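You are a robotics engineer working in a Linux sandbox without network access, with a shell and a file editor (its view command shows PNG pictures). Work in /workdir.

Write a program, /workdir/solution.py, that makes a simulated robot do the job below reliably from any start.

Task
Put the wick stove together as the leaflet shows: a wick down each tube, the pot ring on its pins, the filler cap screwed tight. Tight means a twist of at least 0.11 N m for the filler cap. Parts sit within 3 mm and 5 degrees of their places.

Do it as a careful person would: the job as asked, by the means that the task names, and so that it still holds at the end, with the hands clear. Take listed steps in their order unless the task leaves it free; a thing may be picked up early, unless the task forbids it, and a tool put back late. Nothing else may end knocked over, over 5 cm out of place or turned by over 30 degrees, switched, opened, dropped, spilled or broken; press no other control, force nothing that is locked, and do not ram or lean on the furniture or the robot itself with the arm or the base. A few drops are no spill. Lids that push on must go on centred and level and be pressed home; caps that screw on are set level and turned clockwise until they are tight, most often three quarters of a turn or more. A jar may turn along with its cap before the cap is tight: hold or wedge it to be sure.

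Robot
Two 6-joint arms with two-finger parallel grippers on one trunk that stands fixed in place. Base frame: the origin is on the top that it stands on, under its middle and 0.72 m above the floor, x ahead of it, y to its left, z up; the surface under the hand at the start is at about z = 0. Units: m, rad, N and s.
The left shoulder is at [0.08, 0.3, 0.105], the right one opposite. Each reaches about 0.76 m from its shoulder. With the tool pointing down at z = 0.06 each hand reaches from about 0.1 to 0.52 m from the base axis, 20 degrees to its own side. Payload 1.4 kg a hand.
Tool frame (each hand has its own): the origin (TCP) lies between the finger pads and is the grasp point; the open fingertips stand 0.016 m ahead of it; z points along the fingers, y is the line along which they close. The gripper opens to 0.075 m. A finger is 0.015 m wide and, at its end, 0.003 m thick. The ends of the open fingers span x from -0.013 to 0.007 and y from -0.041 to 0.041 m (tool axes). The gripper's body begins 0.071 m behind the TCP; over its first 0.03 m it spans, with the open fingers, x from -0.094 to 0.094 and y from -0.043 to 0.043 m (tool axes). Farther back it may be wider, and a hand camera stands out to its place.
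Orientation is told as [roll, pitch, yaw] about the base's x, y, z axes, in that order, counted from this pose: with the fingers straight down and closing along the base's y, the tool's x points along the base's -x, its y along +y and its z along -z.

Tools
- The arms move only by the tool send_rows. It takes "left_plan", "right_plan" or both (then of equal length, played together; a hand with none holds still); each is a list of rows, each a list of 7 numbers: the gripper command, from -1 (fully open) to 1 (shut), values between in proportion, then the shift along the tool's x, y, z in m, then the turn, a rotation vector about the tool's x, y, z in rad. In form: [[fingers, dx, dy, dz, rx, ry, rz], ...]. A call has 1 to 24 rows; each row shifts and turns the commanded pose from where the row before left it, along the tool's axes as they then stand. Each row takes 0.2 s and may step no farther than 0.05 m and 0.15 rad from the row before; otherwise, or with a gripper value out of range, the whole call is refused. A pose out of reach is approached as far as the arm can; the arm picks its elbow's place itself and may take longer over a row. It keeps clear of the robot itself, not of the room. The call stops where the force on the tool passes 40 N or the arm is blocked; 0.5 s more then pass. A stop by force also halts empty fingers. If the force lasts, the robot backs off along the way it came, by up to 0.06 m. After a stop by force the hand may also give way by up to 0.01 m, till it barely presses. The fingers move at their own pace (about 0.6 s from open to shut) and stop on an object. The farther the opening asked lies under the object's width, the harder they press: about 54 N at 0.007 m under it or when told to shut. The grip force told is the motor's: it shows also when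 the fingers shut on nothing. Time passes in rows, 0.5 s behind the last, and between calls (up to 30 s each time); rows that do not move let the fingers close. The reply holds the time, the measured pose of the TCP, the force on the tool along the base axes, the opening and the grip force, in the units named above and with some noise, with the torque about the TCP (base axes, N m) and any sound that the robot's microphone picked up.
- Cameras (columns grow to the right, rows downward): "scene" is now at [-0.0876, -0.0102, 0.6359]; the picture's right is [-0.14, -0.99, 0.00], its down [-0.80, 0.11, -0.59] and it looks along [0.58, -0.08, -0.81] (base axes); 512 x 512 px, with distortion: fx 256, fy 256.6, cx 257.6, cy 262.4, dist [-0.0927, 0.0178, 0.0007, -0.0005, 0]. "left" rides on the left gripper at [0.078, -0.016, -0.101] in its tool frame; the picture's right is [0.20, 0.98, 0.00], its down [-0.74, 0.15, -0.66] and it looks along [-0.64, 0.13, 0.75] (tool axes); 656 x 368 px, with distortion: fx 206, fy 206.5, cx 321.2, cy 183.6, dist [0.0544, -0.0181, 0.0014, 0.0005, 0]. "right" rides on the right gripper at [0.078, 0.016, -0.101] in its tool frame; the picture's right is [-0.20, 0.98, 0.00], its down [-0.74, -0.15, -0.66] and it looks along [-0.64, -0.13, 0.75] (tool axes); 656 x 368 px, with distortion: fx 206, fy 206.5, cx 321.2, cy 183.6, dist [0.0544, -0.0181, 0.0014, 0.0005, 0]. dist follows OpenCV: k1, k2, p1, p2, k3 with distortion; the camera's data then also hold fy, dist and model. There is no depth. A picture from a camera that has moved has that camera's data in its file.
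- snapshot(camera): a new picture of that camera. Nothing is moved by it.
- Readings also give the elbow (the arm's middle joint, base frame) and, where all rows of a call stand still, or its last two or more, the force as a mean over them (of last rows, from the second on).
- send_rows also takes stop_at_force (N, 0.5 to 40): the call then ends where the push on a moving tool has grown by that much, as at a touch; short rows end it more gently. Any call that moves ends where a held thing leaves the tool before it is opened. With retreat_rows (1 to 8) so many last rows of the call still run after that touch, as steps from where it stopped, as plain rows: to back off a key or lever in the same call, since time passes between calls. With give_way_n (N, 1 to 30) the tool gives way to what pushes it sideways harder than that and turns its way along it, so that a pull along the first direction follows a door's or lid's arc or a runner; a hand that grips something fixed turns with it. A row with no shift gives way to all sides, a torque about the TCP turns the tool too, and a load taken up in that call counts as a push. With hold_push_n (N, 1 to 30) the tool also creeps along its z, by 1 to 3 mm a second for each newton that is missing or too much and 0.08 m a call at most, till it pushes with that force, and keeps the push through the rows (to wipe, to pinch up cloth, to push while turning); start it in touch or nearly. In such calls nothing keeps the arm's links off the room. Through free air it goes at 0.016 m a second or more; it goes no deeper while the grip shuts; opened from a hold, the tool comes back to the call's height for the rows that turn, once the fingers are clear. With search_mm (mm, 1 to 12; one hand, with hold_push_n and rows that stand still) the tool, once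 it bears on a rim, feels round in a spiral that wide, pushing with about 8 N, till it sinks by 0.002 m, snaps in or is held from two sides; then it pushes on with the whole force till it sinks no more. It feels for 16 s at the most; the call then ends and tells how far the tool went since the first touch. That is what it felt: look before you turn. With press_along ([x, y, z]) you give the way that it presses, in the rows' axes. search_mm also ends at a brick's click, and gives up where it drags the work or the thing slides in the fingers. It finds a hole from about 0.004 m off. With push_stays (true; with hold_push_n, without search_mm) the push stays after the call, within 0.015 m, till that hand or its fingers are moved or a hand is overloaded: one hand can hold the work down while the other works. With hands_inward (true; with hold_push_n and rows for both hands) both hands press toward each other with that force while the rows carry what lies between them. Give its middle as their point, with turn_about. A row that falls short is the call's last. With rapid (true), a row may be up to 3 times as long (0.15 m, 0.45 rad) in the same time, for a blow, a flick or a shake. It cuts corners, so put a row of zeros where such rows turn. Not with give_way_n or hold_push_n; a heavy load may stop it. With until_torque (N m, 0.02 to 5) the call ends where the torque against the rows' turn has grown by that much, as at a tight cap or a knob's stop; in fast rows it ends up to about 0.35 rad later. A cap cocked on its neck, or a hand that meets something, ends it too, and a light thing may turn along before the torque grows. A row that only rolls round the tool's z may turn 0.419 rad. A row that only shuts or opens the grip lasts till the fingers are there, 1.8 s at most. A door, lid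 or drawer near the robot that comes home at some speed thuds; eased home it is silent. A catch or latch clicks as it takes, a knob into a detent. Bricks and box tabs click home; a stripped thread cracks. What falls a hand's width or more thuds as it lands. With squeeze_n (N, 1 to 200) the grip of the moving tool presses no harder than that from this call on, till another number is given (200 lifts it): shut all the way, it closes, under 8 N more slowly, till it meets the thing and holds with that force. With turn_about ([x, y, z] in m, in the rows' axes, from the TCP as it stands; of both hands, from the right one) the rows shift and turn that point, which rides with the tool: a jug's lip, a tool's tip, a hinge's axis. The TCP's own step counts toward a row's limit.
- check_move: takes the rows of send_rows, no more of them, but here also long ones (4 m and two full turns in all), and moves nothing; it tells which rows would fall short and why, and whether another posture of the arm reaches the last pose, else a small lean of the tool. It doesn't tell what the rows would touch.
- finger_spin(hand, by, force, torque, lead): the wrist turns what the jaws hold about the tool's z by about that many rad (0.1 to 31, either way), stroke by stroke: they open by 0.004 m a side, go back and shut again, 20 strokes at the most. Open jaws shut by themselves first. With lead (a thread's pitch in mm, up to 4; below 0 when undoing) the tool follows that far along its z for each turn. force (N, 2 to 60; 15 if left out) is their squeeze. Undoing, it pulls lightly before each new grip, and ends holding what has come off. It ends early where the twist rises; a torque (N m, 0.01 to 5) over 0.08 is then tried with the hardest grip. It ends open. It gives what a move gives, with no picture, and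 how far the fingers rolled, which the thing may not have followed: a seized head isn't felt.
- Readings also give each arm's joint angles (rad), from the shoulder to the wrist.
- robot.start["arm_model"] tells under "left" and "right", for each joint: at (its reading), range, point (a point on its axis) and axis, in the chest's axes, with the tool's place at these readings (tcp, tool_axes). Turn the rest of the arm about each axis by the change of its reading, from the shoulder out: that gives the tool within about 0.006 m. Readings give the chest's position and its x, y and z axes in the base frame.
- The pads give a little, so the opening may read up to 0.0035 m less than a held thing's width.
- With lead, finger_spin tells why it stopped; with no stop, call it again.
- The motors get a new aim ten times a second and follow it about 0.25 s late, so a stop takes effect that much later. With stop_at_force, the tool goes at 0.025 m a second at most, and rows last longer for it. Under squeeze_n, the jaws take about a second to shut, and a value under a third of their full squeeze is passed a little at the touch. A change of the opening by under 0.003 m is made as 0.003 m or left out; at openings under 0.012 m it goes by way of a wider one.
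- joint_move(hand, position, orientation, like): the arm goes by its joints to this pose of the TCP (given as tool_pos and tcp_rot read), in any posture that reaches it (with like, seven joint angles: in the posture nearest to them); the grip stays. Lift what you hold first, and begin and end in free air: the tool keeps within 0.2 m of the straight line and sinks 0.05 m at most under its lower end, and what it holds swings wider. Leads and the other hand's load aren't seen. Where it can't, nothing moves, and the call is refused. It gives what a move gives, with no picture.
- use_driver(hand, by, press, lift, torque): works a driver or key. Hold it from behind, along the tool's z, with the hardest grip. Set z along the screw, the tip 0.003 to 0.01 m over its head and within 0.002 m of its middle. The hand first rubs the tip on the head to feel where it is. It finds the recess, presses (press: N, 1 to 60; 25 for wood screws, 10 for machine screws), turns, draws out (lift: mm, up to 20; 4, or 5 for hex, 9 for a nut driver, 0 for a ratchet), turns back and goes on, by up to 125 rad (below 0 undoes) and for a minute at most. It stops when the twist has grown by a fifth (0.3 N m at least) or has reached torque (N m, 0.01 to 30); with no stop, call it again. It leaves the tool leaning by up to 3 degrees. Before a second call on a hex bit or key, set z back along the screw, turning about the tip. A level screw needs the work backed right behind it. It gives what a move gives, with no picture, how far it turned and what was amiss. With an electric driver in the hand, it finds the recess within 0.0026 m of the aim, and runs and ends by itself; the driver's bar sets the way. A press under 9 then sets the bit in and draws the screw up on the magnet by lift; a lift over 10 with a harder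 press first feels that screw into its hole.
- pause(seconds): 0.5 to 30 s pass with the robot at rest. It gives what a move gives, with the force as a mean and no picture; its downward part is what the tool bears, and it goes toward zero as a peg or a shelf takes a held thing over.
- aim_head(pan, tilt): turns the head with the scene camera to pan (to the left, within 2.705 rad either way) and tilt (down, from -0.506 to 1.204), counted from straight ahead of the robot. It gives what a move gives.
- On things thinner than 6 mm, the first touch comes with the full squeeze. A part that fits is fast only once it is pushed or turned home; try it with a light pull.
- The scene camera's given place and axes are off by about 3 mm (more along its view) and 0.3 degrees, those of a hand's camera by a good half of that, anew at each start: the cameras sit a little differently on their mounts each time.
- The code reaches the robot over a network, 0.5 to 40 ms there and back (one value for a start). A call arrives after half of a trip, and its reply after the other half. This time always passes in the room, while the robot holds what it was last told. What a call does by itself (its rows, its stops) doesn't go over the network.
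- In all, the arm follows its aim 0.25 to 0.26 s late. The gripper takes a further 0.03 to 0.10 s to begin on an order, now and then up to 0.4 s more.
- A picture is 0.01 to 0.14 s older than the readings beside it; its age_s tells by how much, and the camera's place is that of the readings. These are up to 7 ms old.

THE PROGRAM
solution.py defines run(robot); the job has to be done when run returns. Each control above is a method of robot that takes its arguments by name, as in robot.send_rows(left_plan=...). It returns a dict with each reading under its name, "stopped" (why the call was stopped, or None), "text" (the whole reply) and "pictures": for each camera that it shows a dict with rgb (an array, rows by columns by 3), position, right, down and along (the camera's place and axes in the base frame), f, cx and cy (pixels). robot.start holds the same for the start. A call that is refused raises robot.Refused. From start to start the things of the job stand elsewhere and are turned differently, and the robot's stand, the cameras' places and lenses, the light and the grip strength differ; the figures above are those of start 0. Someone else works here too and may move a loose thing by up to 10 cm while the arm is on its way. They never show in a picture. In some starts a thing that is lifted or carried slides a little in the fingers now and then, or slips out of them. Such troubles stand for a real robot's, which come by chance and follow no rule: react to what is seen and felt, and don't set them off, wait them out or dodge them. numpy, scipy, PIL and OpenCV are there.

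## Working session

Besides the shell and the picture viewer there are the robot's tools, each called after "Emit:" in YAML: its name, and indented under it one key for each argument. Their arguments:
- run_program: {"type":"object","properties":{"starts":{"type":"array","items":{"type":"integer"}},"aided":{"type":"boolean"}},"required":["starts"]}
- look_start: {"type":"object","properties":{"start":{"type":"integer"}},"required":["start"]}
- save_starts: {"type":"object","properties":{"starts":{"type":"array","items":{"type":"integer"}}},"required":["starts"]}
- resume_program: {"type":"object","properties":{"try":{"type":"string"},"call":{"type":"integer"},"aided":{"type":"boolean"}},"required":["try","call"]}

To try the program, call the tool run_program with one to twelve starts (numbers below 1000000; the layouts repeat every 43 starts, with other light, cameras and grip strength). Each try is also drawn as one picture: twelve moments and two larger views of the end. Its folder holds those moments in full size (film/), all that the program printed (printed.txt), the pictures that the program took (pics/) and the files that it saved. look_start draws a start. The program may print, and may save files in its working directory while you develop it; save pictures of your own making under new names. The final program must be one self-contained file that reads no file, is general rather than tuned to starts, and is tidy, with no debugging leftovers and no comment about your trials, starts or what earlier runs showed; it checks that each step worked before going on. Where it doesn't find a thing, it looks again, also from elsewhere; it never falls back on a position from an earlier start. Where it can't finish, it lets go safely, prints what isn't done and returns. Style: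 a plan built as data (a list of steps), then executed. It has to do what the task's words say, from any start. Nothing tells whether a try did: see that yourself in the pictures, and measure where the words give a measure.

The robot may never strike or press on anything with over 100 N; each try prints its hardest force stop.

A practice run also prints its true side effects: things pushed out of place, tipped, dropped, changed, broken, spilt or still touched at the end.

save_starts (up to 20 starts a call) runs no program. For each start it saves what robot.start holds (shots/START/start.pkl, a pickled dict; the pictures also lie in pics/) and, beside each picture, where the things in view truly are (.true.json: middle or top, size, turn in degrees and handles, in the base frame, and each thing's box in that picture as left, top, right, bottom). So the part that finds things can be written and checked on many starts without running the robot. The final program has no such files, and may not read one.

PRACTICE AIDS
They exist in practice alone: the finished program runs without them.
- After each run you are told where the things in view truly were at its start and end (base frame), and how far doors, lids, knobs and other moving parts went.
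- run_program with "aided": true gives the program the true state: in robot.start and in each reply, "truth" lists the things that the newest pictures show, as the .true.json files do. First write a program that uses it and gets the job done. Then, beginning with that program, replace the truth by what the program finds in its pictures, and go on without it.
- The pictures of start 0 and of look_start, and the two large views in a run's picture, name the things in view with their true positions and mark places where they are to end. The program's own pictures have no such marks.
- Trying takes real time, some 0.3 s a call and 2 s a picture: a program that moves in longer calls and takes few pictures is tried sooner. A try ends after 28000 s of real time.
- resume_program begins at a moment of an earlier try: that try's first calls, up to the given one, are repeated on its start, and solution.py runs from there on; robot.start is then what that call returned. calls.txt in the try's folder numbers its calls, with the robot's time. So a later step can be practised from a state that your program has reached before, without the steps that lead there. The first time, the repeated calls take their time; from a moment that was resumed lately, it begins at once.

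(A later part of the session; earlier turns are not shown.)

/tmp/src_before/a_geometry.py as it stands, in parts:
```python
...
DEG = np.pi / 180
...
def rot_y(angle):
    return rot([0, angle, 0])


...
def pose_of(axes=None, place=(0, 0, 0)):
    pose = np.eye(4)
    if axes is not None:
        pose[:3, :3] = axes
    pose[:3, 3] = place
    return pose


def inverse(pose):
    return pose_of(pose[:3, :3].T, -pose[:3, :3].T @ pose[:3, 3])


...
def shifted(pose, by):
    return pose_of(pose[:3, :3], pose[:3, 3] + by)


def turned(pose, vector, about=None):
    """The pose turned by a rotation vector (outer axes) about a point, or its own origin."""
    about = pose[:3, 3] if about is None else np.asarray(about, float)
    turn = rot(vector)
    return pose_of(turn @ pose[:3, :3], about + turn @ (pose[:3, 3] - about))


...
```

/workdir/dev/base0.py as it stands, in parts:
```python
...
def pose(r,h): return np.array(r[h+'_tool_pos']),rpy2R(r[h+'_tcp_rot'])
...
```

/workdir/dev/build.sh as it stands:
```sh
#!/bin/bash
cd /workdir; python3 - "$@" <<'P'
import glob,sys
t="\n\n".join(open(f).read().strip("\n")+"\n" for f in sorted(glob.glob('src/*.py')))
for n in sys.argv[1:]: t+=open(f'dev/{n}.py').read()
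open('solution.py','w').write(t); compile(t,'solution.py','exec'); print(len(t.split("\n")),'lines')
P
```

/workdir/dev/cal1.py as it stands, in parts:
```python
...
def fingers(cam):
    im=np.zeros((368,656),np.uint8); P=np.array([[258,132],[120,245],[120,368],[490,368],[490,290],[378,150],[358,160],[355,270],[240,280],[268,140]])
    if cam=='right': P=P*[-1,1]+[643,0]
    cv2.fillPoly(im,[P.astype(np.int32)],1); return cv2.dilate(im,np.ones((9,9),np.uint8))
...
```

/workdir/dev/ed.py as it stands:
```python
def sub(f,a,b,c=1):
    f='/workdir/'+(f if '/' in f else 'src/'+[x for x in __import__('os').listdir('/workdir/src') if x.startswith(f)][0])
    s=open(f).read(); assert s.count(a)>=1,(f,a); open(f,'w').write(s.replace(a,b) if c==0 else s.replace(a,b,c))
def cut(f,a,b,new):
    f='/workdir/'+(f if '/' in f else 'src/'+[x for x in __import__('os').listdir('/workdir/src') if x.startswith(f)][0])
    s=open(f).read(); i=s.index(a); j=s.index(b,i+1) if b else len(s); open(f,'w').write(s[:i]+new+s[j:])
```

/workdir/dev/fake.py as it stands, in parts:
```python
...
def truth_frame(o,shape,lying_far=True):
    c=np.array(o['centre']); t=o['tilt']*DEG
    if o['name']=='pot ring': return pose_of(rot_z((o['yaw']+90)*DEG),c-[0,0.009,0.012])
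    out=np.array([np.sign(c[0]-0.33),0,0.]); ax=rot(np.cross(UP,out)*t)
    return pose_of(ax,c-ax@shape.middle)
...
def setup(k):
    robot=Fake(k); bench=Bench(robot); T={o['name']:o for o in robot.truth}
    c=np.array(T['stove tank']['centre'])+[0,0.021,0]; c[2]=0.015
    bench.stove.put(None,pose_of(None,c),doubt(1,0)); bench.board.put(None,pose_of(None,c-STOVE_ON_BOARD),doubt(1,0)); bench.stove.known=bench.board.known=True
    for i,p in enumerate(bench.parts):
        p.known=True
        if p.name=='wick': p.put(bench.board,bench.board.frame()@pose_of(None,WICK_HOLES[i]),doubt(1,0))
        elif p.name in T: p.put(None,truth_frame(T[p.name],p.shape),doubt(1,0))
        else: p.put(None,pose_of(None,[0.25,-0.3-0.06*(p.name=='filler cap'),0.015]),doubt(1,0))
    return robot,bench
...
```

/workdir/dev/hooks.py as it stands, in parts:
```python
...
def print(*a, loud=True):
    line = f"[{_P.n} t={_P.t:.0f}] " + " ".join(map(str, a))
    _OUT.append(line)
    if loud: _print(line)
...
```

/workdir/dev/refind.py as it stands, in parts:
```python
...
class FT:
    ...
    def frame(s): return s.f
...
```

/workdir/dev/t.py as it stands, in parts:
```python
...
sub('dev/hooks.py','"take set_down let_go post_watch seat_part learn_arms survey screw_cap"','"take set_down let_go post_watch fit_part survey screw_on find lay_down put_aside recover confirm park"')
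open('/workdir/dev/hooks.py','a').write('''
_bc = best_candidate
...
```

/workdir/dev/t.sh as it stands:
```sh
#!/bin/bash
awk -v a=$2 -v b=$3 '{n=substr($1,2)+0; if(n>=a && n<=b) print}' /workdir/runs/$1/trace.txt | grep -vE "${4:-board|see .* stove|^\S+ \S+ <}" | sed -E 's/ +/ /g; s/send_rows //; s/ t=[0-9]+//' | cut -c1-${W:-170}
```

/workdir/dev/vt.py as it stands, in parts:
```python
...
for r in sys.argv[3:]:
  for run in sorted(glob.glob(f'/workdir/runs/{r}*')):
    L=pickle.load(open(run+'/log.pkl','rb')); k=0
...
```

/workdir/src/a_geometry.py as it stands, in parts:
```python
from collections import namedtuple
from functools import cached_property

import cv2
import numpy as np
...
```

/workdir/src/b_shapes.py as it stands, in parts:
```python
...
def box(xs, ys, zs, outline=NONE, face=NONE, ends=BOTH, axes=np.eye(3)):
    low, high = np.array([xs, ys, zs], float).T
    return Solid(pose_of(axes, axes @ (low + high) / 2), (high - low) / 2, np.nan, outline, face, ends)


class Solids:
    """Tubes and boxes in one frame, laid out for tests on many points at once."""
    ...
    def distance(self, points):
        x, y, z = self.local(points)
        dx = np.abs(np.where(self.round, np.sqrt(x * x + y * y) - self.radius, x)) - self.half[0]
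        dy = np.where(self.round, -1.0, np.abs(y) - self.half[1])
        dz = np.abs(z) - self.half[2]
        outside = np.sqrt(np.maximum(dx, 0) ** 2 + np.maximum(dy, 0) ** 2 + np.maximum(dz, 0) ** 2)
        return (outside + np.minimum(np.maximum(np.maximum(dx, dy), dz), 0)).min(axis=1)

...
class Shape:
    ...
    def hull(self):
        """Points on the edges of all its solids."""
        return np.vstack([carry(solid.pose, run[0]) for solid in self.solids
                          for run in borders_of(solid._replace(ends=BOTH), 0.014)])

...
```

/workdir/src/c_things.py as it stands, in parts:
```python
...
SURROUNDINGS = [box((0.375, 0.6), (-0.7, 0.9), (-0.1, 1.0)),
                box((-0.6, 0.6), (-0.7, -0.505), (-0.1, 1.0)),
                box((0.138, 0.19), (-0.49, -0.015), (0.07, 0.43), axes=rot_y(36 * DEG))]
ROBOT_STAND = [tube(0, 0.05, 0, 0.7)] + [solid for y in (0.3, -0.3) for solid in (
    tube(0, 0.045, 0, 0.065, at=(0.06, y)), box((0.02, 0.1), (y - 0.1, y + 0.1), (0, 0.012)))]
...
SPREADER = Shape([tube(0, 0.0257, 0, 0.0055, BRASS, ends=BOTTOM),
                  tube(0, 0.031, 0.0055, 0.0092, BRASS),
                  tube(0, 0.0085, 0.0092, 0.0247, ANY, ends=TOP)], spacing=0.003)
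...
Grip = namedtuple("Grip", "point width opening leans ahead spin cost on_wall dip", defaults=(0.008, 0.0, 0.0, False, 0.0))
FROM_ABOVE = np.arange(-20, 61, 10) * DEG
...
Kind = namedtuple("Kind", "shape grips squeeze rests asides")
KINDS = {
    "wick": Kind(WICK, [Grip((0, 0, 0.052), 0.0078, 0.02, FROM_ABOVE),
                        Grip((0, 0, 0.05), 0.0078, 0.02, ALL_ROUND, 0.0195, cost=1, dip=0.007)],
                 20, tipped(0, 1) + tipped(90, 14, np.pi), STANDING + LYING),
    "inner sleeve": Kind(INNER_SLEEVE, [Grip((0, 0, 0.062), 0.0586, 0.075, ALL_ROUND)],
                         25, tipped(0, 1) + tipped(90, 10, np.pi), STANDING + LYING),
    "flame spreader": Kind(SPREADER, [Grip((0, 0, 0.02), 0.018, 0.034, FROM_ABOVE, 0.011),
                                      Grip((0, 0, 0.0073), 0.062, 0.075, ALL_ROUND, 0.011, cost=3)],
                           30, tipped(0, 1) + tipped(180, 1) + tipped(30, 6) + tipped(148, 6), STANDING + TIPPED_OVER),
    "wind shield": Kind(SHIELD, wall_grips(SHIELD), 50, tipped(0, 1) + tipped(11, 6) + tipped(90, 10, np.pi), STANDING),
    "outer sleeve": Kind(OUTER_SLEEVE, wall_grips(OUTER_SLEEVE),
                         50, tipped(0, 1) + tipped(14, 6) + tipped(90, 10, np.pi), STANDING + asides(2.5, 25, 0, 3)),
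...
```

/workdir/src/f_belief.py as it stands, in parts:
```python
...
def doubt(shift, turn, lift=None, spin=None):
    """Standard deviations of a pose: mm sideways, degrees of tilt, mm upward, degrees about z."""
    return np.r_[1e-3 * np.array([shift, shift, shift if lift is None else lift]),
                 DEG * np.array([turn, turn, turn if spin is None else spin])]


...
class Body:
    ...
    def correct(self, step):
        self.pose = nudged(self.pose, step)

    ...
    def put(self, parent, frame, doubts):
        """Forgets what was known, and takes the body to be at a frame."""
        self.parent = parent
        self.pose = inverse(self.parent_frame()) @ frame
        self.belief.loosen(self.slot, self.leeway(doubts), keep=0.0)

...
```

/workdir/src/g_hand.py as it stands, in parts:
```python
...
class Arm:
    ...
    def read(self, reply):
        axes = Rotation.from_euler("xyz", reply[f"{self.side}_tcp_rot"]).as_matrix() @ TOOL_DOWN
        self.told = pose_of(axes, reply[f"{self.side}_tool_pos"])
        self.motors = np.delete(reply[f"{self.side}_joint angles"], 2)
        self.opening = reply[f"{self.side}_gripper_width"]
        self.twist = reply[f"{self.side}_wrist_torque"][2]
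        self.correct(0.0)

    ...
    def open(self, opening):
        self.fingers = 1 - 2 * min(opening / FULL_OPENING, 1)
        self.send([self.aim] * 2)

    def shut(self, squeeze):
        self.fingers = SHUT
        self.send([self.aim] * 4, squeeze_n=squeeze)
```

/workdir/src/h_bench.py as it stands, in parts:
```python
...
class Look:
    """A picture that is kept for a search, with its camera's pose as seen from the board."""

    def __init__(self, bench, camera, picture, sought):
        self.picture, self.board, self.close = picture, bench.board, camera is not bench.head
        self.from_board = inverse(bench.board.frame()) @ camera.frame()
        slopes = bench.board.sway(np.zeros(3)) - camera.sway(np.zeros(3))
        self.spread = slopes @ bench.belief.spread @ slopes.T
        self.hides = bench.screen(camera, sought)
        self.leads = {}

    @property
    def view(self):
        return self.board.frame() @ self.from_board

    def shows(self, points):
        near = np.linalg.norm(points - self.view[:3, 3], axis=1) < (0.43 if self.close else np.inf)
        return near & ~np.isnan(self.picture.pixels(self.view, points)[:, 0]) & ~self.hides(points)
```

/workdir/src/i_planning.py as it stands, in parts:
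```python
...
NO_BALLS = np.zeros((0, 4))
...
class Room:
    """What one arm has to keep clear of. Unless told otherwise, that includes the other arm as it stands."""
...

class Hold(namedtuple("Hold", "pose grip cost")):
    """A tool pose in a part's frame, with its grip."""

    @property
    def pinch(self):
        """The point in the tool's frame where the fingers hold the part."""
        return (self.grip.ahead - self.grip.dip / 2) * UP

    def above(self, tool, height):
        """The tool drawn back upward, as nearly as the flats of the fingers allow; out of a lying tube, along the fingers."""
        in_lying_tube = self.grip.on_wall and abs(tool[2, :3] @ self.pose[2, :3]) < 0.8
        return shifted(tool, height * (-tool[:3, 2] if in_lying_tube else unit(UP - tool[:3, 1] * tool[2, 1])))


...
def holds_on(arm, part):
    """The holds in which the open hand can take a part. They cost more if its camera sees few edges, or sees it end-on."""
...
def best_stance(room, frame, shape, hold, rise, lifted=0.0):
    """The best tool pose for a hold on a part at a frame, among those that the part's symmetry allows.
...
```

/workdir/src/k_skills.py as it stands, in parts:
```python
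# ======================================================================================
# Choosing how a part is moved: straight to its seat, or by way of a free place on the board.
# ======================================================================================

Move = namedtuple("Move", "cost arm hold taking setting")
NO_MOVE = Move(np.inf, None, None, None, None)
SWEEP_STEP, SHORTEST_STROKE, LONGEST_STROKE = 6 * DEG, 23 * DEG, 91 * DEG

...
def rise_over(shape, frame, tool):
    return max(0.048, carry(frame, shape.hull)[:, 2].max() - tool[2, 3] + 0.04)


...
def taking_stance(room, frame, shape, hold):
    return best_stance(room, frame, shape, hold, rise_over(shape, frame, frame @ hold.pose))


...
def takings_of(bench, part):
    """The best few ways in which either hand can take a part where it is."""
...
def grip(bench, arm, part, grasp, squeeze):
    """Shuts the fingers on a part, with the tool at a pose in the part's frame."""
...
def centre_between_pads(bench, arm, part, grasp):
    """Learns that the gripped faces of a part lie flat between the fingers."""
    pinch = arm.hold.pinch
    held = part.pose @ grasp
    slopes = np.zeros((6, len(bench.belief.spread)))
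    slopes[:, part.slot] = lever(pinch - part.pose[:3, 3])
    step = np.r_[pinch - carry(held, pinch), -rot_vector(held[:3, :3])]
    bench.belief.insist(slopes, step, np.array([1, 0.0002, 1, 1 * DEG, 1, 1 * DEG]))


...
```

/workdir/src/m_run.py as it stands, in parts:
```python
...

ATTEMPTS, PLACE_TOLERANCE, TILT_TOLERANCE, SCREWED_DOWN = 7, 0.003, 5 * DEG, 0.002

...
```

```bash
cd /workdir; cat > dev/cover.py <<'E'
"""cover.py name board_x board_y [tilt]: cost of taking a part near the board's near edge"""
import os,sys; sys.path.insert(0,'/workdir/dev'); os.chdir('/workdir')
from fake import *
name,bx,by=sys.argv[1],float(sys.argv[2]),float(sys.argv[3])
if os.environ.get('V'): exec(open(os.environ['V']).read())
robot,bench=setup(29); bench.searching=False; d=np.array([bx,by,0.015])-bench.board.frame()[:3,3]
for t in (bench.stove,bench.board): t.pose=shifted(t.pose,d)
part=next(p for p in bench.parts if p.name==name)
for p in bench.parts:
    if p.name=='pot ring': p.pose=shifted(p.pose,d)
    elif p is not part: p.known=False
for arm in bench.arms: arm.correct(np.r_[np.array([10,0,-4.5])/1000,np.array([0,-1.2,0,0,0.7,0,4,0,0])*DEG,np.zeros(6)])
R={'flame spreader':0.0257,'filler cap':0.015,'outer sleeve':0.05}[name]; side=1 if name=='outer sleeve' else -1
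ys=side*np.arange(0.16,0.43,0.02)+by; print(name,bx,by); print('      ',' '.join(f'{y:5.2f}' for y in ys))
for xb in (-0.165-R-0.025,-0.165-R-0.003,-0.165-R*0.6,-0.15,-0.13,-0.11):
    row=''
    for y in ys:
        if xb<-0.165-R: f=pose_of(None,[bx+xb,y,0])
        elif xb<-0.165: t=np.arcsin(min(0.015/(1.6*R),0.64)); f=pose_of(rot_y(-t),[bx+xb,y,R*np.sin(t)])
        else: f=pose_of(None,[bx+xb,y,0.015])
        part.put(None,f,doubt(1,1))
        if Solids([(np.eye(4),ROBOT_STAND)]).distance(part.hull()).min()<0: row+='     #'; continue
        m=takings_of(bench,part); row+=f' {m[0].cost:4.1f}{m[0].arm.side[0]}' if m else '     -'
    print(f'{bx+xb:.3f} ',row[1:],flush=True)
E
(python3 dev/cover.py 'flame spreader' 0.36 -0.03 > /tmp/x/o.txt; python3 dev/cover.py 'filler cap' 0.36 -0.03 >> /tmp/x/o.txt) & python3 dev/cover.py 'flame spreader' 0.31 0.02; python3 dev/cover.py 'outer sleeve' 0.31 0.02; wait; cat /tmp/x/o.txt; python3 - <<'E'
import json,glob
for k in range(43):
    T={}
    for f in glob.glob(f'/workdir/shots/{k}/pics/*.true.json'):
        for o in json.load(open(f))['things']: T[o['name']]=o
    if 'wick board' in T:
        b=T['wick board']['centre']; print(k,b[:2],*[(n[:7],T[n]['centre'][:2]) for n in ('flame spreader','filler cap','outer sleeve') if n in T and T[n]['centre'][0]<0.2],end=' | ')
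E
```

```text
flame spreader 0.31 0.02
       -0.14 -0.16 -0.18 -0.20 -0.22 -0.24 -0.26 -0.28 -0.30 -0.32 -0.34 -0.36 -0.38 -0.40
0.094   0.9r  0.9r     #     #     #     #     #     #     #     #     #     #     #     #
0.116   1.0r  1.0r  1.0r     #     #     #     #     #     #     #     #     #     #     #
0.130   0.9r  0.9r  0.9r     #     #     #     #     #     #     #     #     #     #     #
0.160   0.8r  0.8r  0.8r  0.9r  0.9r  1.0r  1.2r  1.8r  2.1r  1.7r  1.6r  1.3r  1.0r  0.9r
0.180   0.8r  0.8r  0.8r  0.9r  0.9r  0.9r  0.9r  1.0r  1.0r  1.0r  0.9r  0.9r  0.9r  0.9r
0.200   0.8r  0.8r  0.8r  0.8r  0.8r  0.8r  0.9r  0.9r  0.9r  0.9r  0.9r  0.9r  0.9r  0.9r
outer sleeve 0.31 0.02
        0.18  0.20  0.22  0.24  0.26  0.28  0.30  0.32  0.34  0.36  0.38  0.40  0.42  0.44
0.070      #     #     #     #     #     #     #     #     #     #     #     #     #     #
0.092      #     #     #     #     #     #     #     #     #     #     #     #     #     #
0.115      #     #     #     #     #     #     #     #     #     #     #     #     #     #
0.160   0.7l  0.8l  0.8l  0.9l  0.9l  0.9l  0.9l  0.9l  0.9l  0.9l  0.8l  0.8l  0.8l  0.7l
0.180   0.7l  0.8l  0.8l  0.8l  0.8l  0.8l  0.8l  0.8l  0.8l  0.8l  0.8l  0.8l  0.7l  0.7l
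0.200   0.9l  0.9l  1.0l  0.9l  0.9l  0.8l  0.8l  0.8l  0.8l  0.8l  0.7l  0.7l  0.7l  0.7l
flame spreader 0.36 -0.03
       -0.19 -0.21 -0.23 -0.25 -0.27 -0.29 -0.31 -0.33 -0.35 -0.37 -0.39 -0.41 -0.43 -0.45
0.144   0.9r  0.9r  1.2r  5.5r     -     -     -     -  2.6r  2.4r  1.2r  0.9r  0.9r  1.0r
0.166   1.0r  0.9r  1.0r  1.1r  1.4r  1.7r  1.8r  1.6r  1.4r  1.2r  1.1r  1.0r  1.0r  1.2r
0.180   0.8r  0.8r  1.7r  2.2l  2.0l     -     -     -     -     -  1.5r  0.9r  0.9r  1.0r
0.210   0.8r  0.8r  0.8r  0.8r  0.8r  0.9r  0.9r  0.8r  0.8r  0.8r  0.8r  0.8r  0.9r  0.9r
0.230   0.8r  0.8r  0.8r  0.8r  0.8r  0.8r  0.8r  0.8r  0.8r  0.8r  0.8r  0.8r  0.9r  0.9r
0.250   0.8r  0.8r  0.8r  0.8r  0.8r  0.8r  0.8r  0.8r  0.8r  0.8r  0.8r  0.8r  0.8r  0.9r
filler cap 0.36 -0.03
       -0.19 -0.21 -0.23 -0.25 -0.27 -0.29 -0.31 -0.33 -0.35 -0.37 -0.39 -0.41 -0.43 -0.45
0.155   1.6r  1.6r  2.0r  2.4r  2.8r  6.2r  6.5r  4.1r  2.4r  2.0r  1.9r  1.6r  1.6r  1.7r
0.177   2.0r  2.0r  4.7r     -     -     -     -     -     -     -  3.6r  2.8r  2.1r  3.4r
0.186   1.3r  1.3r  1.5r  2.2r  6.3l     -     -     -     -  2.8r  2.2r  1.5r  1.5r  1.4r
0.210   1.6r  1.6r  1.6r  1.6r  1.6r  1.6r  1.6r  1.6r  1.6r  1.6r  1.6r  1.6r  1.6r  1.6r
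0.230   1.6r  1.5r  1.6r  1.6r  1.6r  1.6r  1.6r  1.6r  1.6r  1.6r  1.5r  1.6r  1.6r  1.6r
0.250   1.6r  1.6r  1.6r  1.5r  1.5r  1.5r  1.5r  1.5r  1.5r  1.5r  1.5r  1.5r  1.6r  1.6r
0 [0.36, -0.08] | 1 [0.36, 0.07] ('filler ', [0.145, -0.144]) ('outer s', [0.177, 0.359]) | 2 [0.36, -0.03] | 3 [0.36, -0.03] | 4 [0.36, 0.07] ('flame s', [0.199, -0.176]) | 5 [0.36, -0.03] | 6 [0.36, -0.03] ('filler ', [0.174, -0.195]) | 7 [0.36, 0.07] | 8 [0.36, 0.07] ('flame s', [0.197, -0.168]) | 9 [0.36, 0.07] | 10 [0.31, -0.08] ('outer s', [0.159, 0.161]) | 11 [0.31, -0.08] ('flame s', [0.158, -0.463]) ('filler ', [0.162, -0.266]) ('outer s', [0.191, 0.236]) | 12 [0.36, 0.07] ('flame s', [0.174, -0.191]) ('outer s', [0.182, 0.334]) | 13 [0.31, 0.02] ('flame s', [0.16, -0.223]) | 14 [0.31, -0.08] ('flame s', [0.13, -0.426]) ('filler ', [0.199, -0.505]) ('outer s', [0.111, 0.139]) | 15 [0.36, 0.07] ('flame s', [0.181, -0.168]) | 16 [0.36, -0.03] ('filler ', [0.183, -0.185]) | 17 [0.36, 0.07] ('flame s', [0.172, -0.169]) ('outer s', [0.175, 0.365]) | 18 [0.36, -0.03] | 19 [0.36, 0.02] | 20 [0.36, 0.02] ('flame s', [0.175, -0.243]) | 21 [0.31, 0.02] | 22 [0.36, 0.07] ('flame s', [0.168, -0.215]) | 23 [0.36, -0.03] ('outer s', [0.181, 0.274]) | 24 [0.36, 0.07] ('flame s', [0.186, -0.168]) | 25 [0.36, -0.08] | 26 [0.36, 0.02] ('flame s', [0.183, -0.236]) ('outer s', [0.182, 0.239]) | 27 [0.36, -0.03] ('filler ', [0.177, -0.245]) | 28 [0.36, -0.03] | 29 [0.36, -0.03] ('filler ', [0.197, -0.234]) | 30 [0.36, -0.03] | 31 [0.36, -0.03] | 32 [0.36, -0.03] | 33 [0.36, 0.07] ('flame s', [0.168, -0.175]) | 34 [0.36, 0.07] ('filler ', [0.178, -0.105]) | 35 [0.36, 0.07] | 36 [0.36, 0.07] ('flame s', [0.185, -0.246]) ('filler ', [0.183, -0.129]) | 37 [0.36, -0.03] | 38 [0.36, 0.07] | 39 [0.36, 0.07] ('flame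 s', [0.186, -0.176]) | 40 [0.36, -0.03] | 41 [0.36, 0.07] ('outer s', [0.196, 0.324]) | 42 [0.31, -0.08] ('outer s', [0.122, 0.14]) | 
```

```bash
cd /workdir; cat > /tmp/x/va.py <<'E'
k=KINDS['flame spreader']; KINDS['flame spreader']=k._replace(grips=k.grips+[Grip((0,0,0.022),0.018,0.03,np.arange(-60,1,10)*DEG,0.011,cost=1.5)])
E
cat > /tmp/x/vb.py <<'E'
exec(open('/tmp/x/va.py').read())
def takings_of(bench, part):
    moves = []
    for skews in ([0],[-12*DEG,12*DEG],[-24*DEG,24*DEG]):
      for arm in bench.arms:
        room = Room(bench, arm, [part], NO_BALLS)
        for hold in holds_on(arm, part):
          for skew in skews:
            askew=hold._replace(pose=hold.pose@turned(np.eye(4),[skew,0,0],hold.pinch))
            taking = taking_stance(room, part.frame(), part.shape, askew)
            if taking.cost < np.inf:
                moves.append(Move(hold.grip.cost + taking.cost+abs(skew)/DEG/1.2, arm, hold, taking.tool, None))
      if moves: break
    return sorted(moves, key=lambda move: move.cost)[:20]
E
sed -i 's/^for xb in (\(.*\)):$/for xb in (\1)[:int(os.environ.get("N",6))]:/' dev/cover.py
(N=3 V=/tmp/x/vb.py python3 dev/cover.py 'filler cap' 0.36 -0.03 > /tmp/x/o.txt) & N=3 V=/tmp/x/va.py python3 dev/cover.py 'flame spreader' 0.36 -0.03;  N=3 V=/tmp/x/vb.py python3 dev/cover.py 'flame spreader' 0.36 -0.03; wait; cat /tmp/x/o.txt
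```

```text
flame spreader 0.36 -0.03
       -0.19 -0.21 -0.23 -0.25 -0.27 -0.29 -0.31 -0.33 -0.35 -0.37 -0.39 -0.41 -0.43 -0.45
0.144   0.9r  0.9r  1.2r  2.9r  4.4r     -     -  4.3r  2.6r  2.4r  1.2r  0.9r  0.9r  1.0r
0.166   1.0r  0.9r  1.0r  1.1r  1.4r  1.7r  1.8r  1.6r  1.4r  1.2r  1.1r  1.0r  1.0r  1.2r
0.180   0.8r  0.8r  1.7r  2.2l  2.0l  4.0r     -     -  6.5r  2.8r  1.5r  0.9r  0.9r  1.0r
flame spreader 0.36 -0.03
       -0.19 -0.21 -0.23 -0.25 -0.27 -0.29 -0.31 -0.33 -0.35 -0.37 -0.39 -0.41 -0.43 -0.45
0.144   0.9r  0.9r  1.2r  2.9r  4.4r 14.9r 14.7r  4.3r  2.6r  2.4r  1.2r  0.9r  0.9r  1.0r
0.166   1.0r  0.9r  1.0r  1.1r  1.4r  1.7r  1.8r  1.6r  1.4r  1.2r  1.1r  1.0r  1.0r  1.2r
0.180   0.8r  0.8r  1.7r  2.2l  2.0l  4.0r 12.6r 12.7r  6.5r  2.8r  1.5r  0.9r  0.9r  1.0r
filler cap 0.36 -0.03
       -0.19 -0.21 -0.23 -0.25 -0.27 -0.29 -0.31 -0.33 -0.35 -0.37 -0.39 -0.41 -0.43 -0.45
0.155   1.6r  1.6r  2.0r  2.4r  2.8r  6.2r  6.5r  4.1r  2.4r  2.0r  1.9r  1.6r  1.6r  1.7r
0.177   2.0r  2.0r  4.7r     -     -     -     -     -     -     -  3.6r  2.8r  2.1r  3.4r
0.186   1.3r  1.3r  1.5r  2.2r  6.3l     - 24.7r 26.4r 24.2r  2.8r  2.2r  1.5r  1.5r  1.4r
```

```bash
cd /workdir; W=170 dev/t.sh 029_start239 402 440 'see .* (stove|board)|park|recover|candidate' | cut -c1-170; echo; W=170 dev/t.sh 029_start238 306 324 'see .* (stove|board)|recover|candidate'
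```

```text
[402] right rows=3 p=[0.2891 0.0463 0.2184] F=[0.2, -0.3, -4.4] T=[-0.05, 0.17, 0.01] w=0.0058 g=58.0 
[403] right rows=3 p=[0.2899 0.0469 0.2212] F=[-0.6, -1.3, -4.2] T=[-0.06, 0.17, 0.01] w=0.0058 g=57.9 
[404] right rows=3 p=[0.2897 0.0472 0.2213] F=[0.6, -0.2, -3.7] T=[-0.1, 0.16, 0.01] w=0.0058 g=58.2 
[405] right rows=3 p=[0.2898 0.0478 0.2209] F=[0.3, -0.3, -2.1] T=[-0.13, 0.15, -0.01] w=0.0058 g=57.8 
[407] see right pot ring: True 0.72/269 0.72/269 moved 0.1mm 0.0deg | err [ -6.8 -12.9 0.4] tilt 0/0 z [0.212, 0.237]
[407] see left pot ring: True 0.76/207 0.77/206 moved 0.3mm 0.1deg | err [ -6.8 -13.1 0.4] tilt 0/0 z [0.212, 0.237]
[407] off_seat pot ring: side 0.4 up 18.4 tilt 0.4
[408] right rows=7 p=[0.2909 0.0473 0.2044] F=[0.4, 2.5, 1.3] T=[-0.23, 0.26, -0.02] w=0.0058 g=57.2 
[408] off_seat pot ring: side 1.4 up 2.6 tilt 0.9
[409] right rows=3 p=[0.2905 0.0475 0.2044] F=[1.3, 1.3, 1.3] T=[-0.25, 0.29, 0.0] w=0.0058 g=58.8 
[409] off_seat pot ring: side 1.1 up 2.6 tilt 0.9
[409] < set_down cpu 3.2s
[409] > let_go right
[410] right rows=2 p=[0.2901 0.0466 0.2035] F=[-0.4, -0.1, -0.4] T=[-0.01, -0.02, 0.01] w=0.0196 g=0.0 ["right hand out of reach, approached as far as the arm can: row 1 
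[410] < let_go cpu 0.0s
[410] < fit_part cpu 13.8s
[410] setback: the right arm fell short
[411] > fit_part pot ring pot ring
[411] > find 
[412] right rows=11 p=[0.2894 0.0818 0.3109] F=[-0.4, -0.8, -1.8] T=[0.01, -0.03, 0.01] w=0.0196 g=0.0 
[414] right rows=19 p=[ 0.3531 -0.0185 0.2912] F=[2.4, 2.3, 3.4] T=[-0.06, 0.07, -0.08] w=0.0196 g=0.0 
[415] < find cpu 2.5s
[415] off_seat pot ring: side 0.9 up -0.2 tilt 0.5
[415] > confirm pot ring pot ring
[417] see left pot ring: True 0.71/245 0.72/244 moved 0.9mm 0.2deg | err [1. 0.6 0.9] tilt 0/0 z [0.195, 0.219]
[417] see right pot ring: True 0.56/333 0.50/335 moved 1.1mm 0.1deg | err [0.5 1.2 1. ] tilt 0/0 z [0.195, 0.219]
[417] off_seat pot ring: side 0.5 up 0.9 tilt 0.1
[417] < confirm cpu 0.4s
[417] < fit_part cpu 3.0s
[417] > fit_part filler cap filler cap
[417] > find 
[418] right rows=18 p=[ 0.2692 -0.3587 0.1897] F=[0.5, -0.1, -0.1] T=[0.0, -0.01, 0.03] w=0.0196 g=0.0 
[420] right rows=18 p=[ 0.2753 -0.3078 0.1748] F=[0.1, 0.0, -1.1] T=[-0.03, 0.01, 0.03] w=0.0196 g=0.1 
[421] < find cpu 6.4s
[421] off_seat filler cap: side 291.2 up -57.7 tilt 2.1
[421] > post_watch filler cap filler cap 
[422] left rows=24 p=[ 0.1992 -0.0881 0.2297] F=[0.3, -2.5, 1.8] T=[0.03, -0.02, -0.01] w=0.0175 g=0.1 
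[423] left rows=2 p=[ 0.1978 -0.0894 0.2255] F=[0.1, -3.7, 3.3] T=[0.09, -0.05, -0.04] w=0.0175 g=0.0 
[423] < post_watch cpu 3.1s
[423] move filler cap right cost 4.3 lean 50 grip (0, 0, 0.011) from [ 0.241 -0.328 0.023] tilt 2
[423] > take filler cap 
[424] right rows=2 p=[ 0.2755 -0.3079 0.1752] F=[0.8, 0.2, -0.2] T=[-0.02, 0.0, 0.0] w=0.0457 g=0.0 
[425] right rows=11 p=[ 0.2332 -0.3296 0.0984] F=[0.4, 0.3, 0.1] T=[0.04, -0.08, 0.05] w=0.0457 g=0.2 
[426] see right filler cap: True 0.82/56 0.85/56 moved 3.0mm 1.6deg | err [-1.1 -1.3 0.5] tilt 1/0 z [0.015, 0.032]
[427] right rows=6 p=[ 0.23 -0.3325 0.0581] F=[0.0, 0.1, 0.5] T=[-0.05, 0.01, -0.02] w=0.0457 g=0.0 
[428] see right filler cap: True 0.81/50 0.82/50 moved 0.4mm 0.5deg | err [-1. -1.3 0.5] tilt 1/0 z [0.015, 0.032]
[429] right rows=5 p=[ 0.2348 -0.3296 0.0314] F=[0.3, 0.8, 0.2] T=[-0.04, 0.03, -0.01] w=0.0457 g=0.0 
[430] right rows=3 p=[ 0.2343 -0.3289 0.0293] F=[0.2, -0.1, 0.9] T=[-0.02, 0.04, 0.01] w=0.0457 g=0.0 
[431] right rows=3 p=[ 0.2347 -0.3278 0.0287] F=[-0.9, 0.1, 0.1] T=[-0.04, -0.05, 0.01] w=0.0457 g=0.0 
[432] right rows=4 p=[ 0.235 -0.3267 0.0285] F=[-0.2, 0.7, 0.9] T=[0.02, 0.01, 0.01] w=0.0299 g=27.9 {'squeeze_n': 30} 
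[433] right rows=6 p=[ 0.2373 -0.3249 0.0735] F=[-0.3, 0.1, -0.6] T=[0.01, -0.01, 0.0] w=0.0299 g=28.4 
[434] see right filler cap: True 0.93/29 0.97/30 moved 1.0mm 1.0deg | err [-0.6 -1.5 0.8] tilt 1/0 z [0.06, 0.077]
[434] < take cpu 0.4s
[434] > set_down filler cap filler cap 
[435] right rows=24 p=[ 0.3661 -0.1108 0.0933] F=[-5.6, -0.1, -2.3] T=[-0.05, -0.02, -0.06] w=0.0299 g=28.2 
[436] right rows=14 p=[ 0.3255 -0.0665 0.131 ] F=[0.9, 0.9, 0.8] T=[0.03, 0.0, -0.03] w=0.0299 g=28.0 
[436] > post_watch filler cap filler cap 
[437] left rows=22 p=[ 0.1907 -0.1012 0.2253] F=[0.5, -1.0, 0.9] T=[0.05, 0.03, 0.0] w=0.0175 g=0.1 ['left hand out of reach, approached as far as the arm can: row 12 (ro
[437] < post_watch cpu 2.2s
[437] < set_down cpu 3.2s
[437] < fit_part cpu 14.7s
[437] setback: the left arm fell short
[438] > fit_part filler cap filler cap

[306] < find cpu 11.4s
[306] off_seat outer sleeve: side 319.2 up -91.4 tilt 15.9
[306] > post_watch outer sleeve outer sleeve 
[307] left rows=15 p=[0.3387 0.0939 0.2849] F=[-1.0, 1.4, -2.5] T=[-0.01, 0.02, -0.01] w=0.0179 g=0.0 
[307] < post_watch cpu 2.3s
[307] move outer sleeve right cost 3.4 lean 50 grip (0, -0.0494, np.float64(0.0692)) from [0.184 0.271 0.053] tilt 16
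[307] > take outer sleeve 
[308] right rows=2 p=[ 0.3471 -0.1803 0.1477] F=[0.6, 0.4, 0.3] T=[0.0, -0.02, 0.02] w=0.0179 g=0.0 
[309] right rows=24 p=[0.1197 0.0957 0.1754] F=[-1.4, -4.4, -2.7] T=[-0.08, 0.02, 0.02] w=0.0179 g=0.1 
[310] right rows=9 p=[0.2072 0.2611 0.1444] F=[-1.1, -1.8, 0.6] T=[-0.06, 0.02, 0.0] w=0.0179 g=0.0 
[311] see right outer sleeve: True 0.72/131 0.72/131 moved 0.8mm 0.3deg | err [-0.1 0.9 1.8] tilt 16/16 z [-0.005, 0.11]
[312] right rows=4 p=[0.2102 0.2663 0.1266] F=[-0.1, -0.1, 0.4] T=[-0.02, -0.03, 0.0] w=0.0179 g=0.1 
[313] see right outer sleeve: True 0.70/139 0.71/139 moved 1.1mm 0.1deg | err [0.1 0.8 1.6] tilt 16/16 z [-0.005, 0.11]
[314] right rows=5 p=[0.2216 0.2632 0.0956] F=[-0.2, -2.0, 0.3] T=[-0.02, 0.03, 0.03] w=0.0179 g=0.0 
[315] right rows=4 p=[0.222 0.2641 0.0959] F=[-2.0, 0.0, 2.3] T=[-0.17, 0.06, -0.06] w=0.0045 g=52.7 {'squeeze_n': 50} 
[316] right rows=7 p=[0.2133 0.258 0.1192] F=[1.3, 0.3, -3.0] T=[-0.04, -0.06, 0.01] w=0.0042 g=52.9 
[317] see right outer sleeve: True 0.69/89 0.71/89 moved 1.9mm 0.9deg | err [-1.8 1. 1.7] tilt 16/16 z [0.014, 0.132]
[317] < take cpu 2.8s
[317] > set_down outer sleeve outer sleeve 
[318] right rows=6 p=[0.2142 0.2597 0.1698] F=[0.3, -0.7, -1.1] T=[0.03, -0.04, 0.01] w=0.0042 g=53.4 ['right hand out of reach, approached as far as the arm can: row 4 (
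[318] < set_down cpu 0.0s
[318] < fit_part cpu 17.1s
[318] setback: the right arm fell short
[319] > fit_part outer sleeve outer sleeve
[320] see right outer sleeve: True 0.38/92 0.32/101 moved 1.6mm 2.1deg | err [-2.5 2.4 2.7] tilt 17/16 z [0.065, 0.183]
[320] > post_watch outer sleeve outer sleeve 
[321] left rows=10 p=[0.3527 0.2104 0.2367] F=[-0.2, -0.5, -0.8] T=[0.02, 0.0, -0.02] w=0.0179 g=0.1 
[321] < post_watch cpu 2.2s
[321] > set_down outer sleeve outer sleeve 
[322] right rows=6 p=[0.2136 0.2624 0.2339] F=[-0.5, 0.0, -2.1] T=[0.01, -0.12, -0.02] w=0.0042 g=52.8 
[323] right rows=21 p=[ 0.342 -0.0658 0.2974] F=[2.9, 3.3, 3.0] T=[-0.1, 0.03, -0.02] w=0.0038 g=52.6 
[323] > post_watch outer sleeve outer sleeve 
[324] left rows=20 p=[0.2735 0.0815 0.278 ] F=[-0.5, 0.1, 0.7] T=[0.01, 0.01, -0.03] w=0.0179 g=0.0 
[324] < post_watch cpu 0.5s
```

```bash
cd /workdir/dev; cat > /tmp/e.py <<'E'
from ed import *
sub('c_','''    "flame spreader": Kind(SPREADER, [Grip((0, 0, 0.02), 0.018, 0.034, FROM_ABOVE, 0.011),
''','''    "flame spreader": Kind(SPREADER, [Grip((0, 0, 0.02), 0.018, 0.034, FROM_ABOVE, 0.011),
                                      Grip((0, 0, 0.022), 0.018, 0.03, -FROM_ABOVE[2:], 0.011, cost=1.5),
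''')
sub('c_','''box((-0.6, 0.6), (-0.7, -0.505), (-0.1, 1.0))''','''box((-0.6, 0.6), (-0.7, -0.492), (-0.1, 1.0))''')
cut('k_','def takings_of(bench, part):','''

# ======================================================================================
# Skills''','''def takings_of(bench, part, skews=(0,)):
    """The best few ways in which either hand can take a part where it is; if need be, with the fingers a little askew."""
    moves = []
    for arm in bench.arms:
        room = Room(bench, arm, [part], NO_BALLS)
        for hold, skew in product(holds_on(arm, part), skews):
            taking = taking_stance(room, part.frame(), part.shape, hold._replace(pose=hold.askew(hold.pose, skew)))
            if taking.cost < np.inf:
                moves.append(Move(hold.grip.cost + taking.cost, arm, hold, taking.tool, None))
    if moves or any(skews):
        return sorted(moves, key=lambda move: move.cost)[:20]
    return takings_of(bench, part, (SKEW, -SKEW))
''')
sub('k_','SWEEP_STEP, SHORTEST_STROKE, LONGEST_STROKE = 6 * DEG, 23 * DEG, 91 * DEG','SKEW, SWEEP_STEP, SHORTEST_STROKE, LONGEST_STROKE = 12 * DEG, 6 * DEG, 23 * DEG, 91 * DEG')
sub('a_','from functools import cached_property\n','from functools import cached_property\nfrom itertools import product\n')
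sub('i_','''    def above(self, tool, height):''','''    def askew(self, tool, angle):
        """The tool tipped about the pinch, so that one finger stands higher than the other."""
        return tool @ turned(np.eye(4), [angle, 0, 0], self.pinch)

    def above(self, tool, height):''')
sub('k_','''    """Learns that the gripped faces of a part lie flat between the fingers."""
    pinch = arm.hold.pinch
    held = part.pose @ grasp
''','''    """Learns that the gripped faces of a part lie flat between the fingers, also if these came down askew."""
    pinch, skew = arm.hold.pinch, np.arcsin(grasp[2, 1]) / -grasp[2, 2]
    held = part.pose @ grasp
''')
E
PYTHONPATH=. python3 /tmp/e.py; grep -n "def centre_between_pads" -A 12 ../src/k_skills.py
```

```text
142:def centre_between_pads(bench, arm, part, grasp):
143-    """Learns that the gripped faces of a part lie flat between the fingers, also if these came down askew."""
144-    pinch, skew = arm.hold.pinch, np.arcsin(grasp[2, 1]) / -grasp[2, 2]
145-    held = part.pose @ grasp
146-    slopes = np.zeros((6, len(bench.belief.spread)))
147-    slopes[:, part.slot] = lever(pinch - part.pose[:3, 3])
148-    step = np.r_[pinch - carry(held, pinch), -rot_vector(held[:3, :3])]
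149-    bench.belief.insist(slopes, step, np.array([1, 0.0002, 1, 1 * DEG, 1, 1 * DEG]))
150-
151-
152-def reach_for(bench, arm, part, hold, tool):
153-    """Brings the open fingers down round a part, looking on the way. Gives the tool pose in the part's frame.
154-
```

```bash
cd /workdir/dev; cat > /tmp/e.py <<'E'
from ed import *
sub('i_','''    def askew(self, tool, angle):
        """The tool tipped about the pinch, so that one finger stands higher than the other."""
        return tool @ turned(np.eye(4), [angle, 0, 0], self.pinch)

''','''    @property
    def askew(self):
        """The turn about the pinch by which the open fingers are off the hold. The part gives way as they shut."""
        return turned(np.eye(4), [self.skew, 0, 0], self.pinch)

''')
sub('i_','class Hold(namedtuple("Hold", "pose grip cost")):','class Hold(namedtuple("Hold", "pose grip cost skew", defaults=(0.0,))):')
sub('k_','''    """Learns that the gripped faces of a part lie flat between the fingers, also if these came down askew."""
    pinch, skew = arm.hold.pinch, np.arcsin(grasp[2, 1]) / -grasp[2, 2]
    held = part.pose @ grasp
''','''    """Learns that the gripped faces of a part lie flat between the fingers."""
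    pinch, part.pose = arm.hold.pinch, arm.hold.askew @ part.pose
    held = part.pose @ grasp @ inverse(arm.hold.askew)
''')
sub('k_','''        for hold, skew in product(holds_on(arm, part), skews):
            taking = taking_stance(room, part.frame(), part.shape, hold._replace(pose=hold.askew(hold.pose, skew)))
''','''        for hold in (square._replace(skew=skew) for square in holds_on(arm, part) for skew in skews):
            taking = taking_stance(room, part.frame(), part.shape, hold)
''')
sub('k_','''    return best_stance(room, frame, shape, hold, rise_over(shape, frame, frame @ hold.pose))''',
'''    return best_stance(room, frame, shape, hold._replace(pose=hold.pose @ hold.askew), rise_over(shape, frame, frame @ hold.pose))''')
sub('a_','from itertools import product\n','')
sub('m_','ATTEMPTS, PLACE_TOLERANCE, TILT_TOLERANCE, SCREWED_DOWN = 7,','ATTEMPTS, PLACE_TOLERANCE, TILT_TOLERANCE, SCREWED_DOWN = 10,')
E
PYTHONPATH=. python3 /tmp/e.py; cd ..; dev/build.sh hooks; (N=4 python3 dev/cover.py 'filler cap' 0.31 -0.08 > /tmp/x/o.txt) & N=4 python3 dev/cover.py 'flame spreader' 0.36 -0.03; wait; cat /tmp/x/o.txt; python3 dev/fake.py 14 25 11 | cut -c1-150
```

```text
2221 lines
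flame spreader 0.36 -0.03
       -0.19 -0.21 -0.23 -0.25 -0.27 -0.29 -0.31 -0.33 -0.35 -0.37 -0.39 -0.41 -0.43 -0.45
0.144   0.9r  0.9r  1.2r  2.9r  4.4r  4.9r  4.7r  4.3r  2.6r  2.4r  1.2r  0.9r  0.9r  1.0r
0.166   1.0r  0.9r  1.0r  1.1r  1.4r  1.7r  1.8r  1.6r  1.4r  1.2r  1.1r  1.0r  1.1r  1.3r
0.180   0.8r  0.8r  1.7r  2.2l  2.0l  4.0r  2.6r  2.7r  9.9r  2.8r  1.5r  0.9r  0.9r  1.0r
0.210   0.8r  0.8r  0.8r  0.8r  0.8r  0.9r  0.9r  0.8r  0.8r  0.8r  0.8r  0.8r  0.9r  1.0r
filler cap 0.31 -0.08
       -0.24 -0.26 -0.28 -0.30 -0.32 -0.34 -0.36 -0.38 -0.40 -0.42 -0.44 -0.46 -0.48 -0.50
0.105      -     -     #     #     #     -     -     -     -  2.0r  1.6r  1.7r  1.8r  2.1r
0.127      -     -     -     -     -     -     -     -     -  2.1r  1.9r  2.2r  2.5r  4.3r
0.136      -     -     -     -     -     -     -  3.5r  2.3r  1.5r  1.2r  1.3r  1.4r  1.7r
0.160   2.1r  2.3r  2.9r  3.0r  2.8r  2.3r  1.9r  1.6r  1.6r  1.6r  1.6r  1.6r  1.7r  2.1r
   sweeps [('r', 50, np.float64(2.8)), ('r', 60, np.float64(3.4)), ('r', -60, np.float64(3.7)), ('r', 50, np.float64(3.8)), ('r', 40, np.float64(3.9))
   sweeps [('r', 70, np.float64(1.7)), ('r', 60, np.float64(1.7)), ('r', 50, np.float64(2.4)), ('r', 60, np.float64(2.7)), ('r', 70, np.float64(3.1)),
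   sweeps [('r', 50, np.float64(2.8)), ('r', 60, np.float64(3.4)), ('r', -60, np.float64(3.7)), ('r', 50, np.float64(3.8)), ('r', 40, np.float64(3.9))
```

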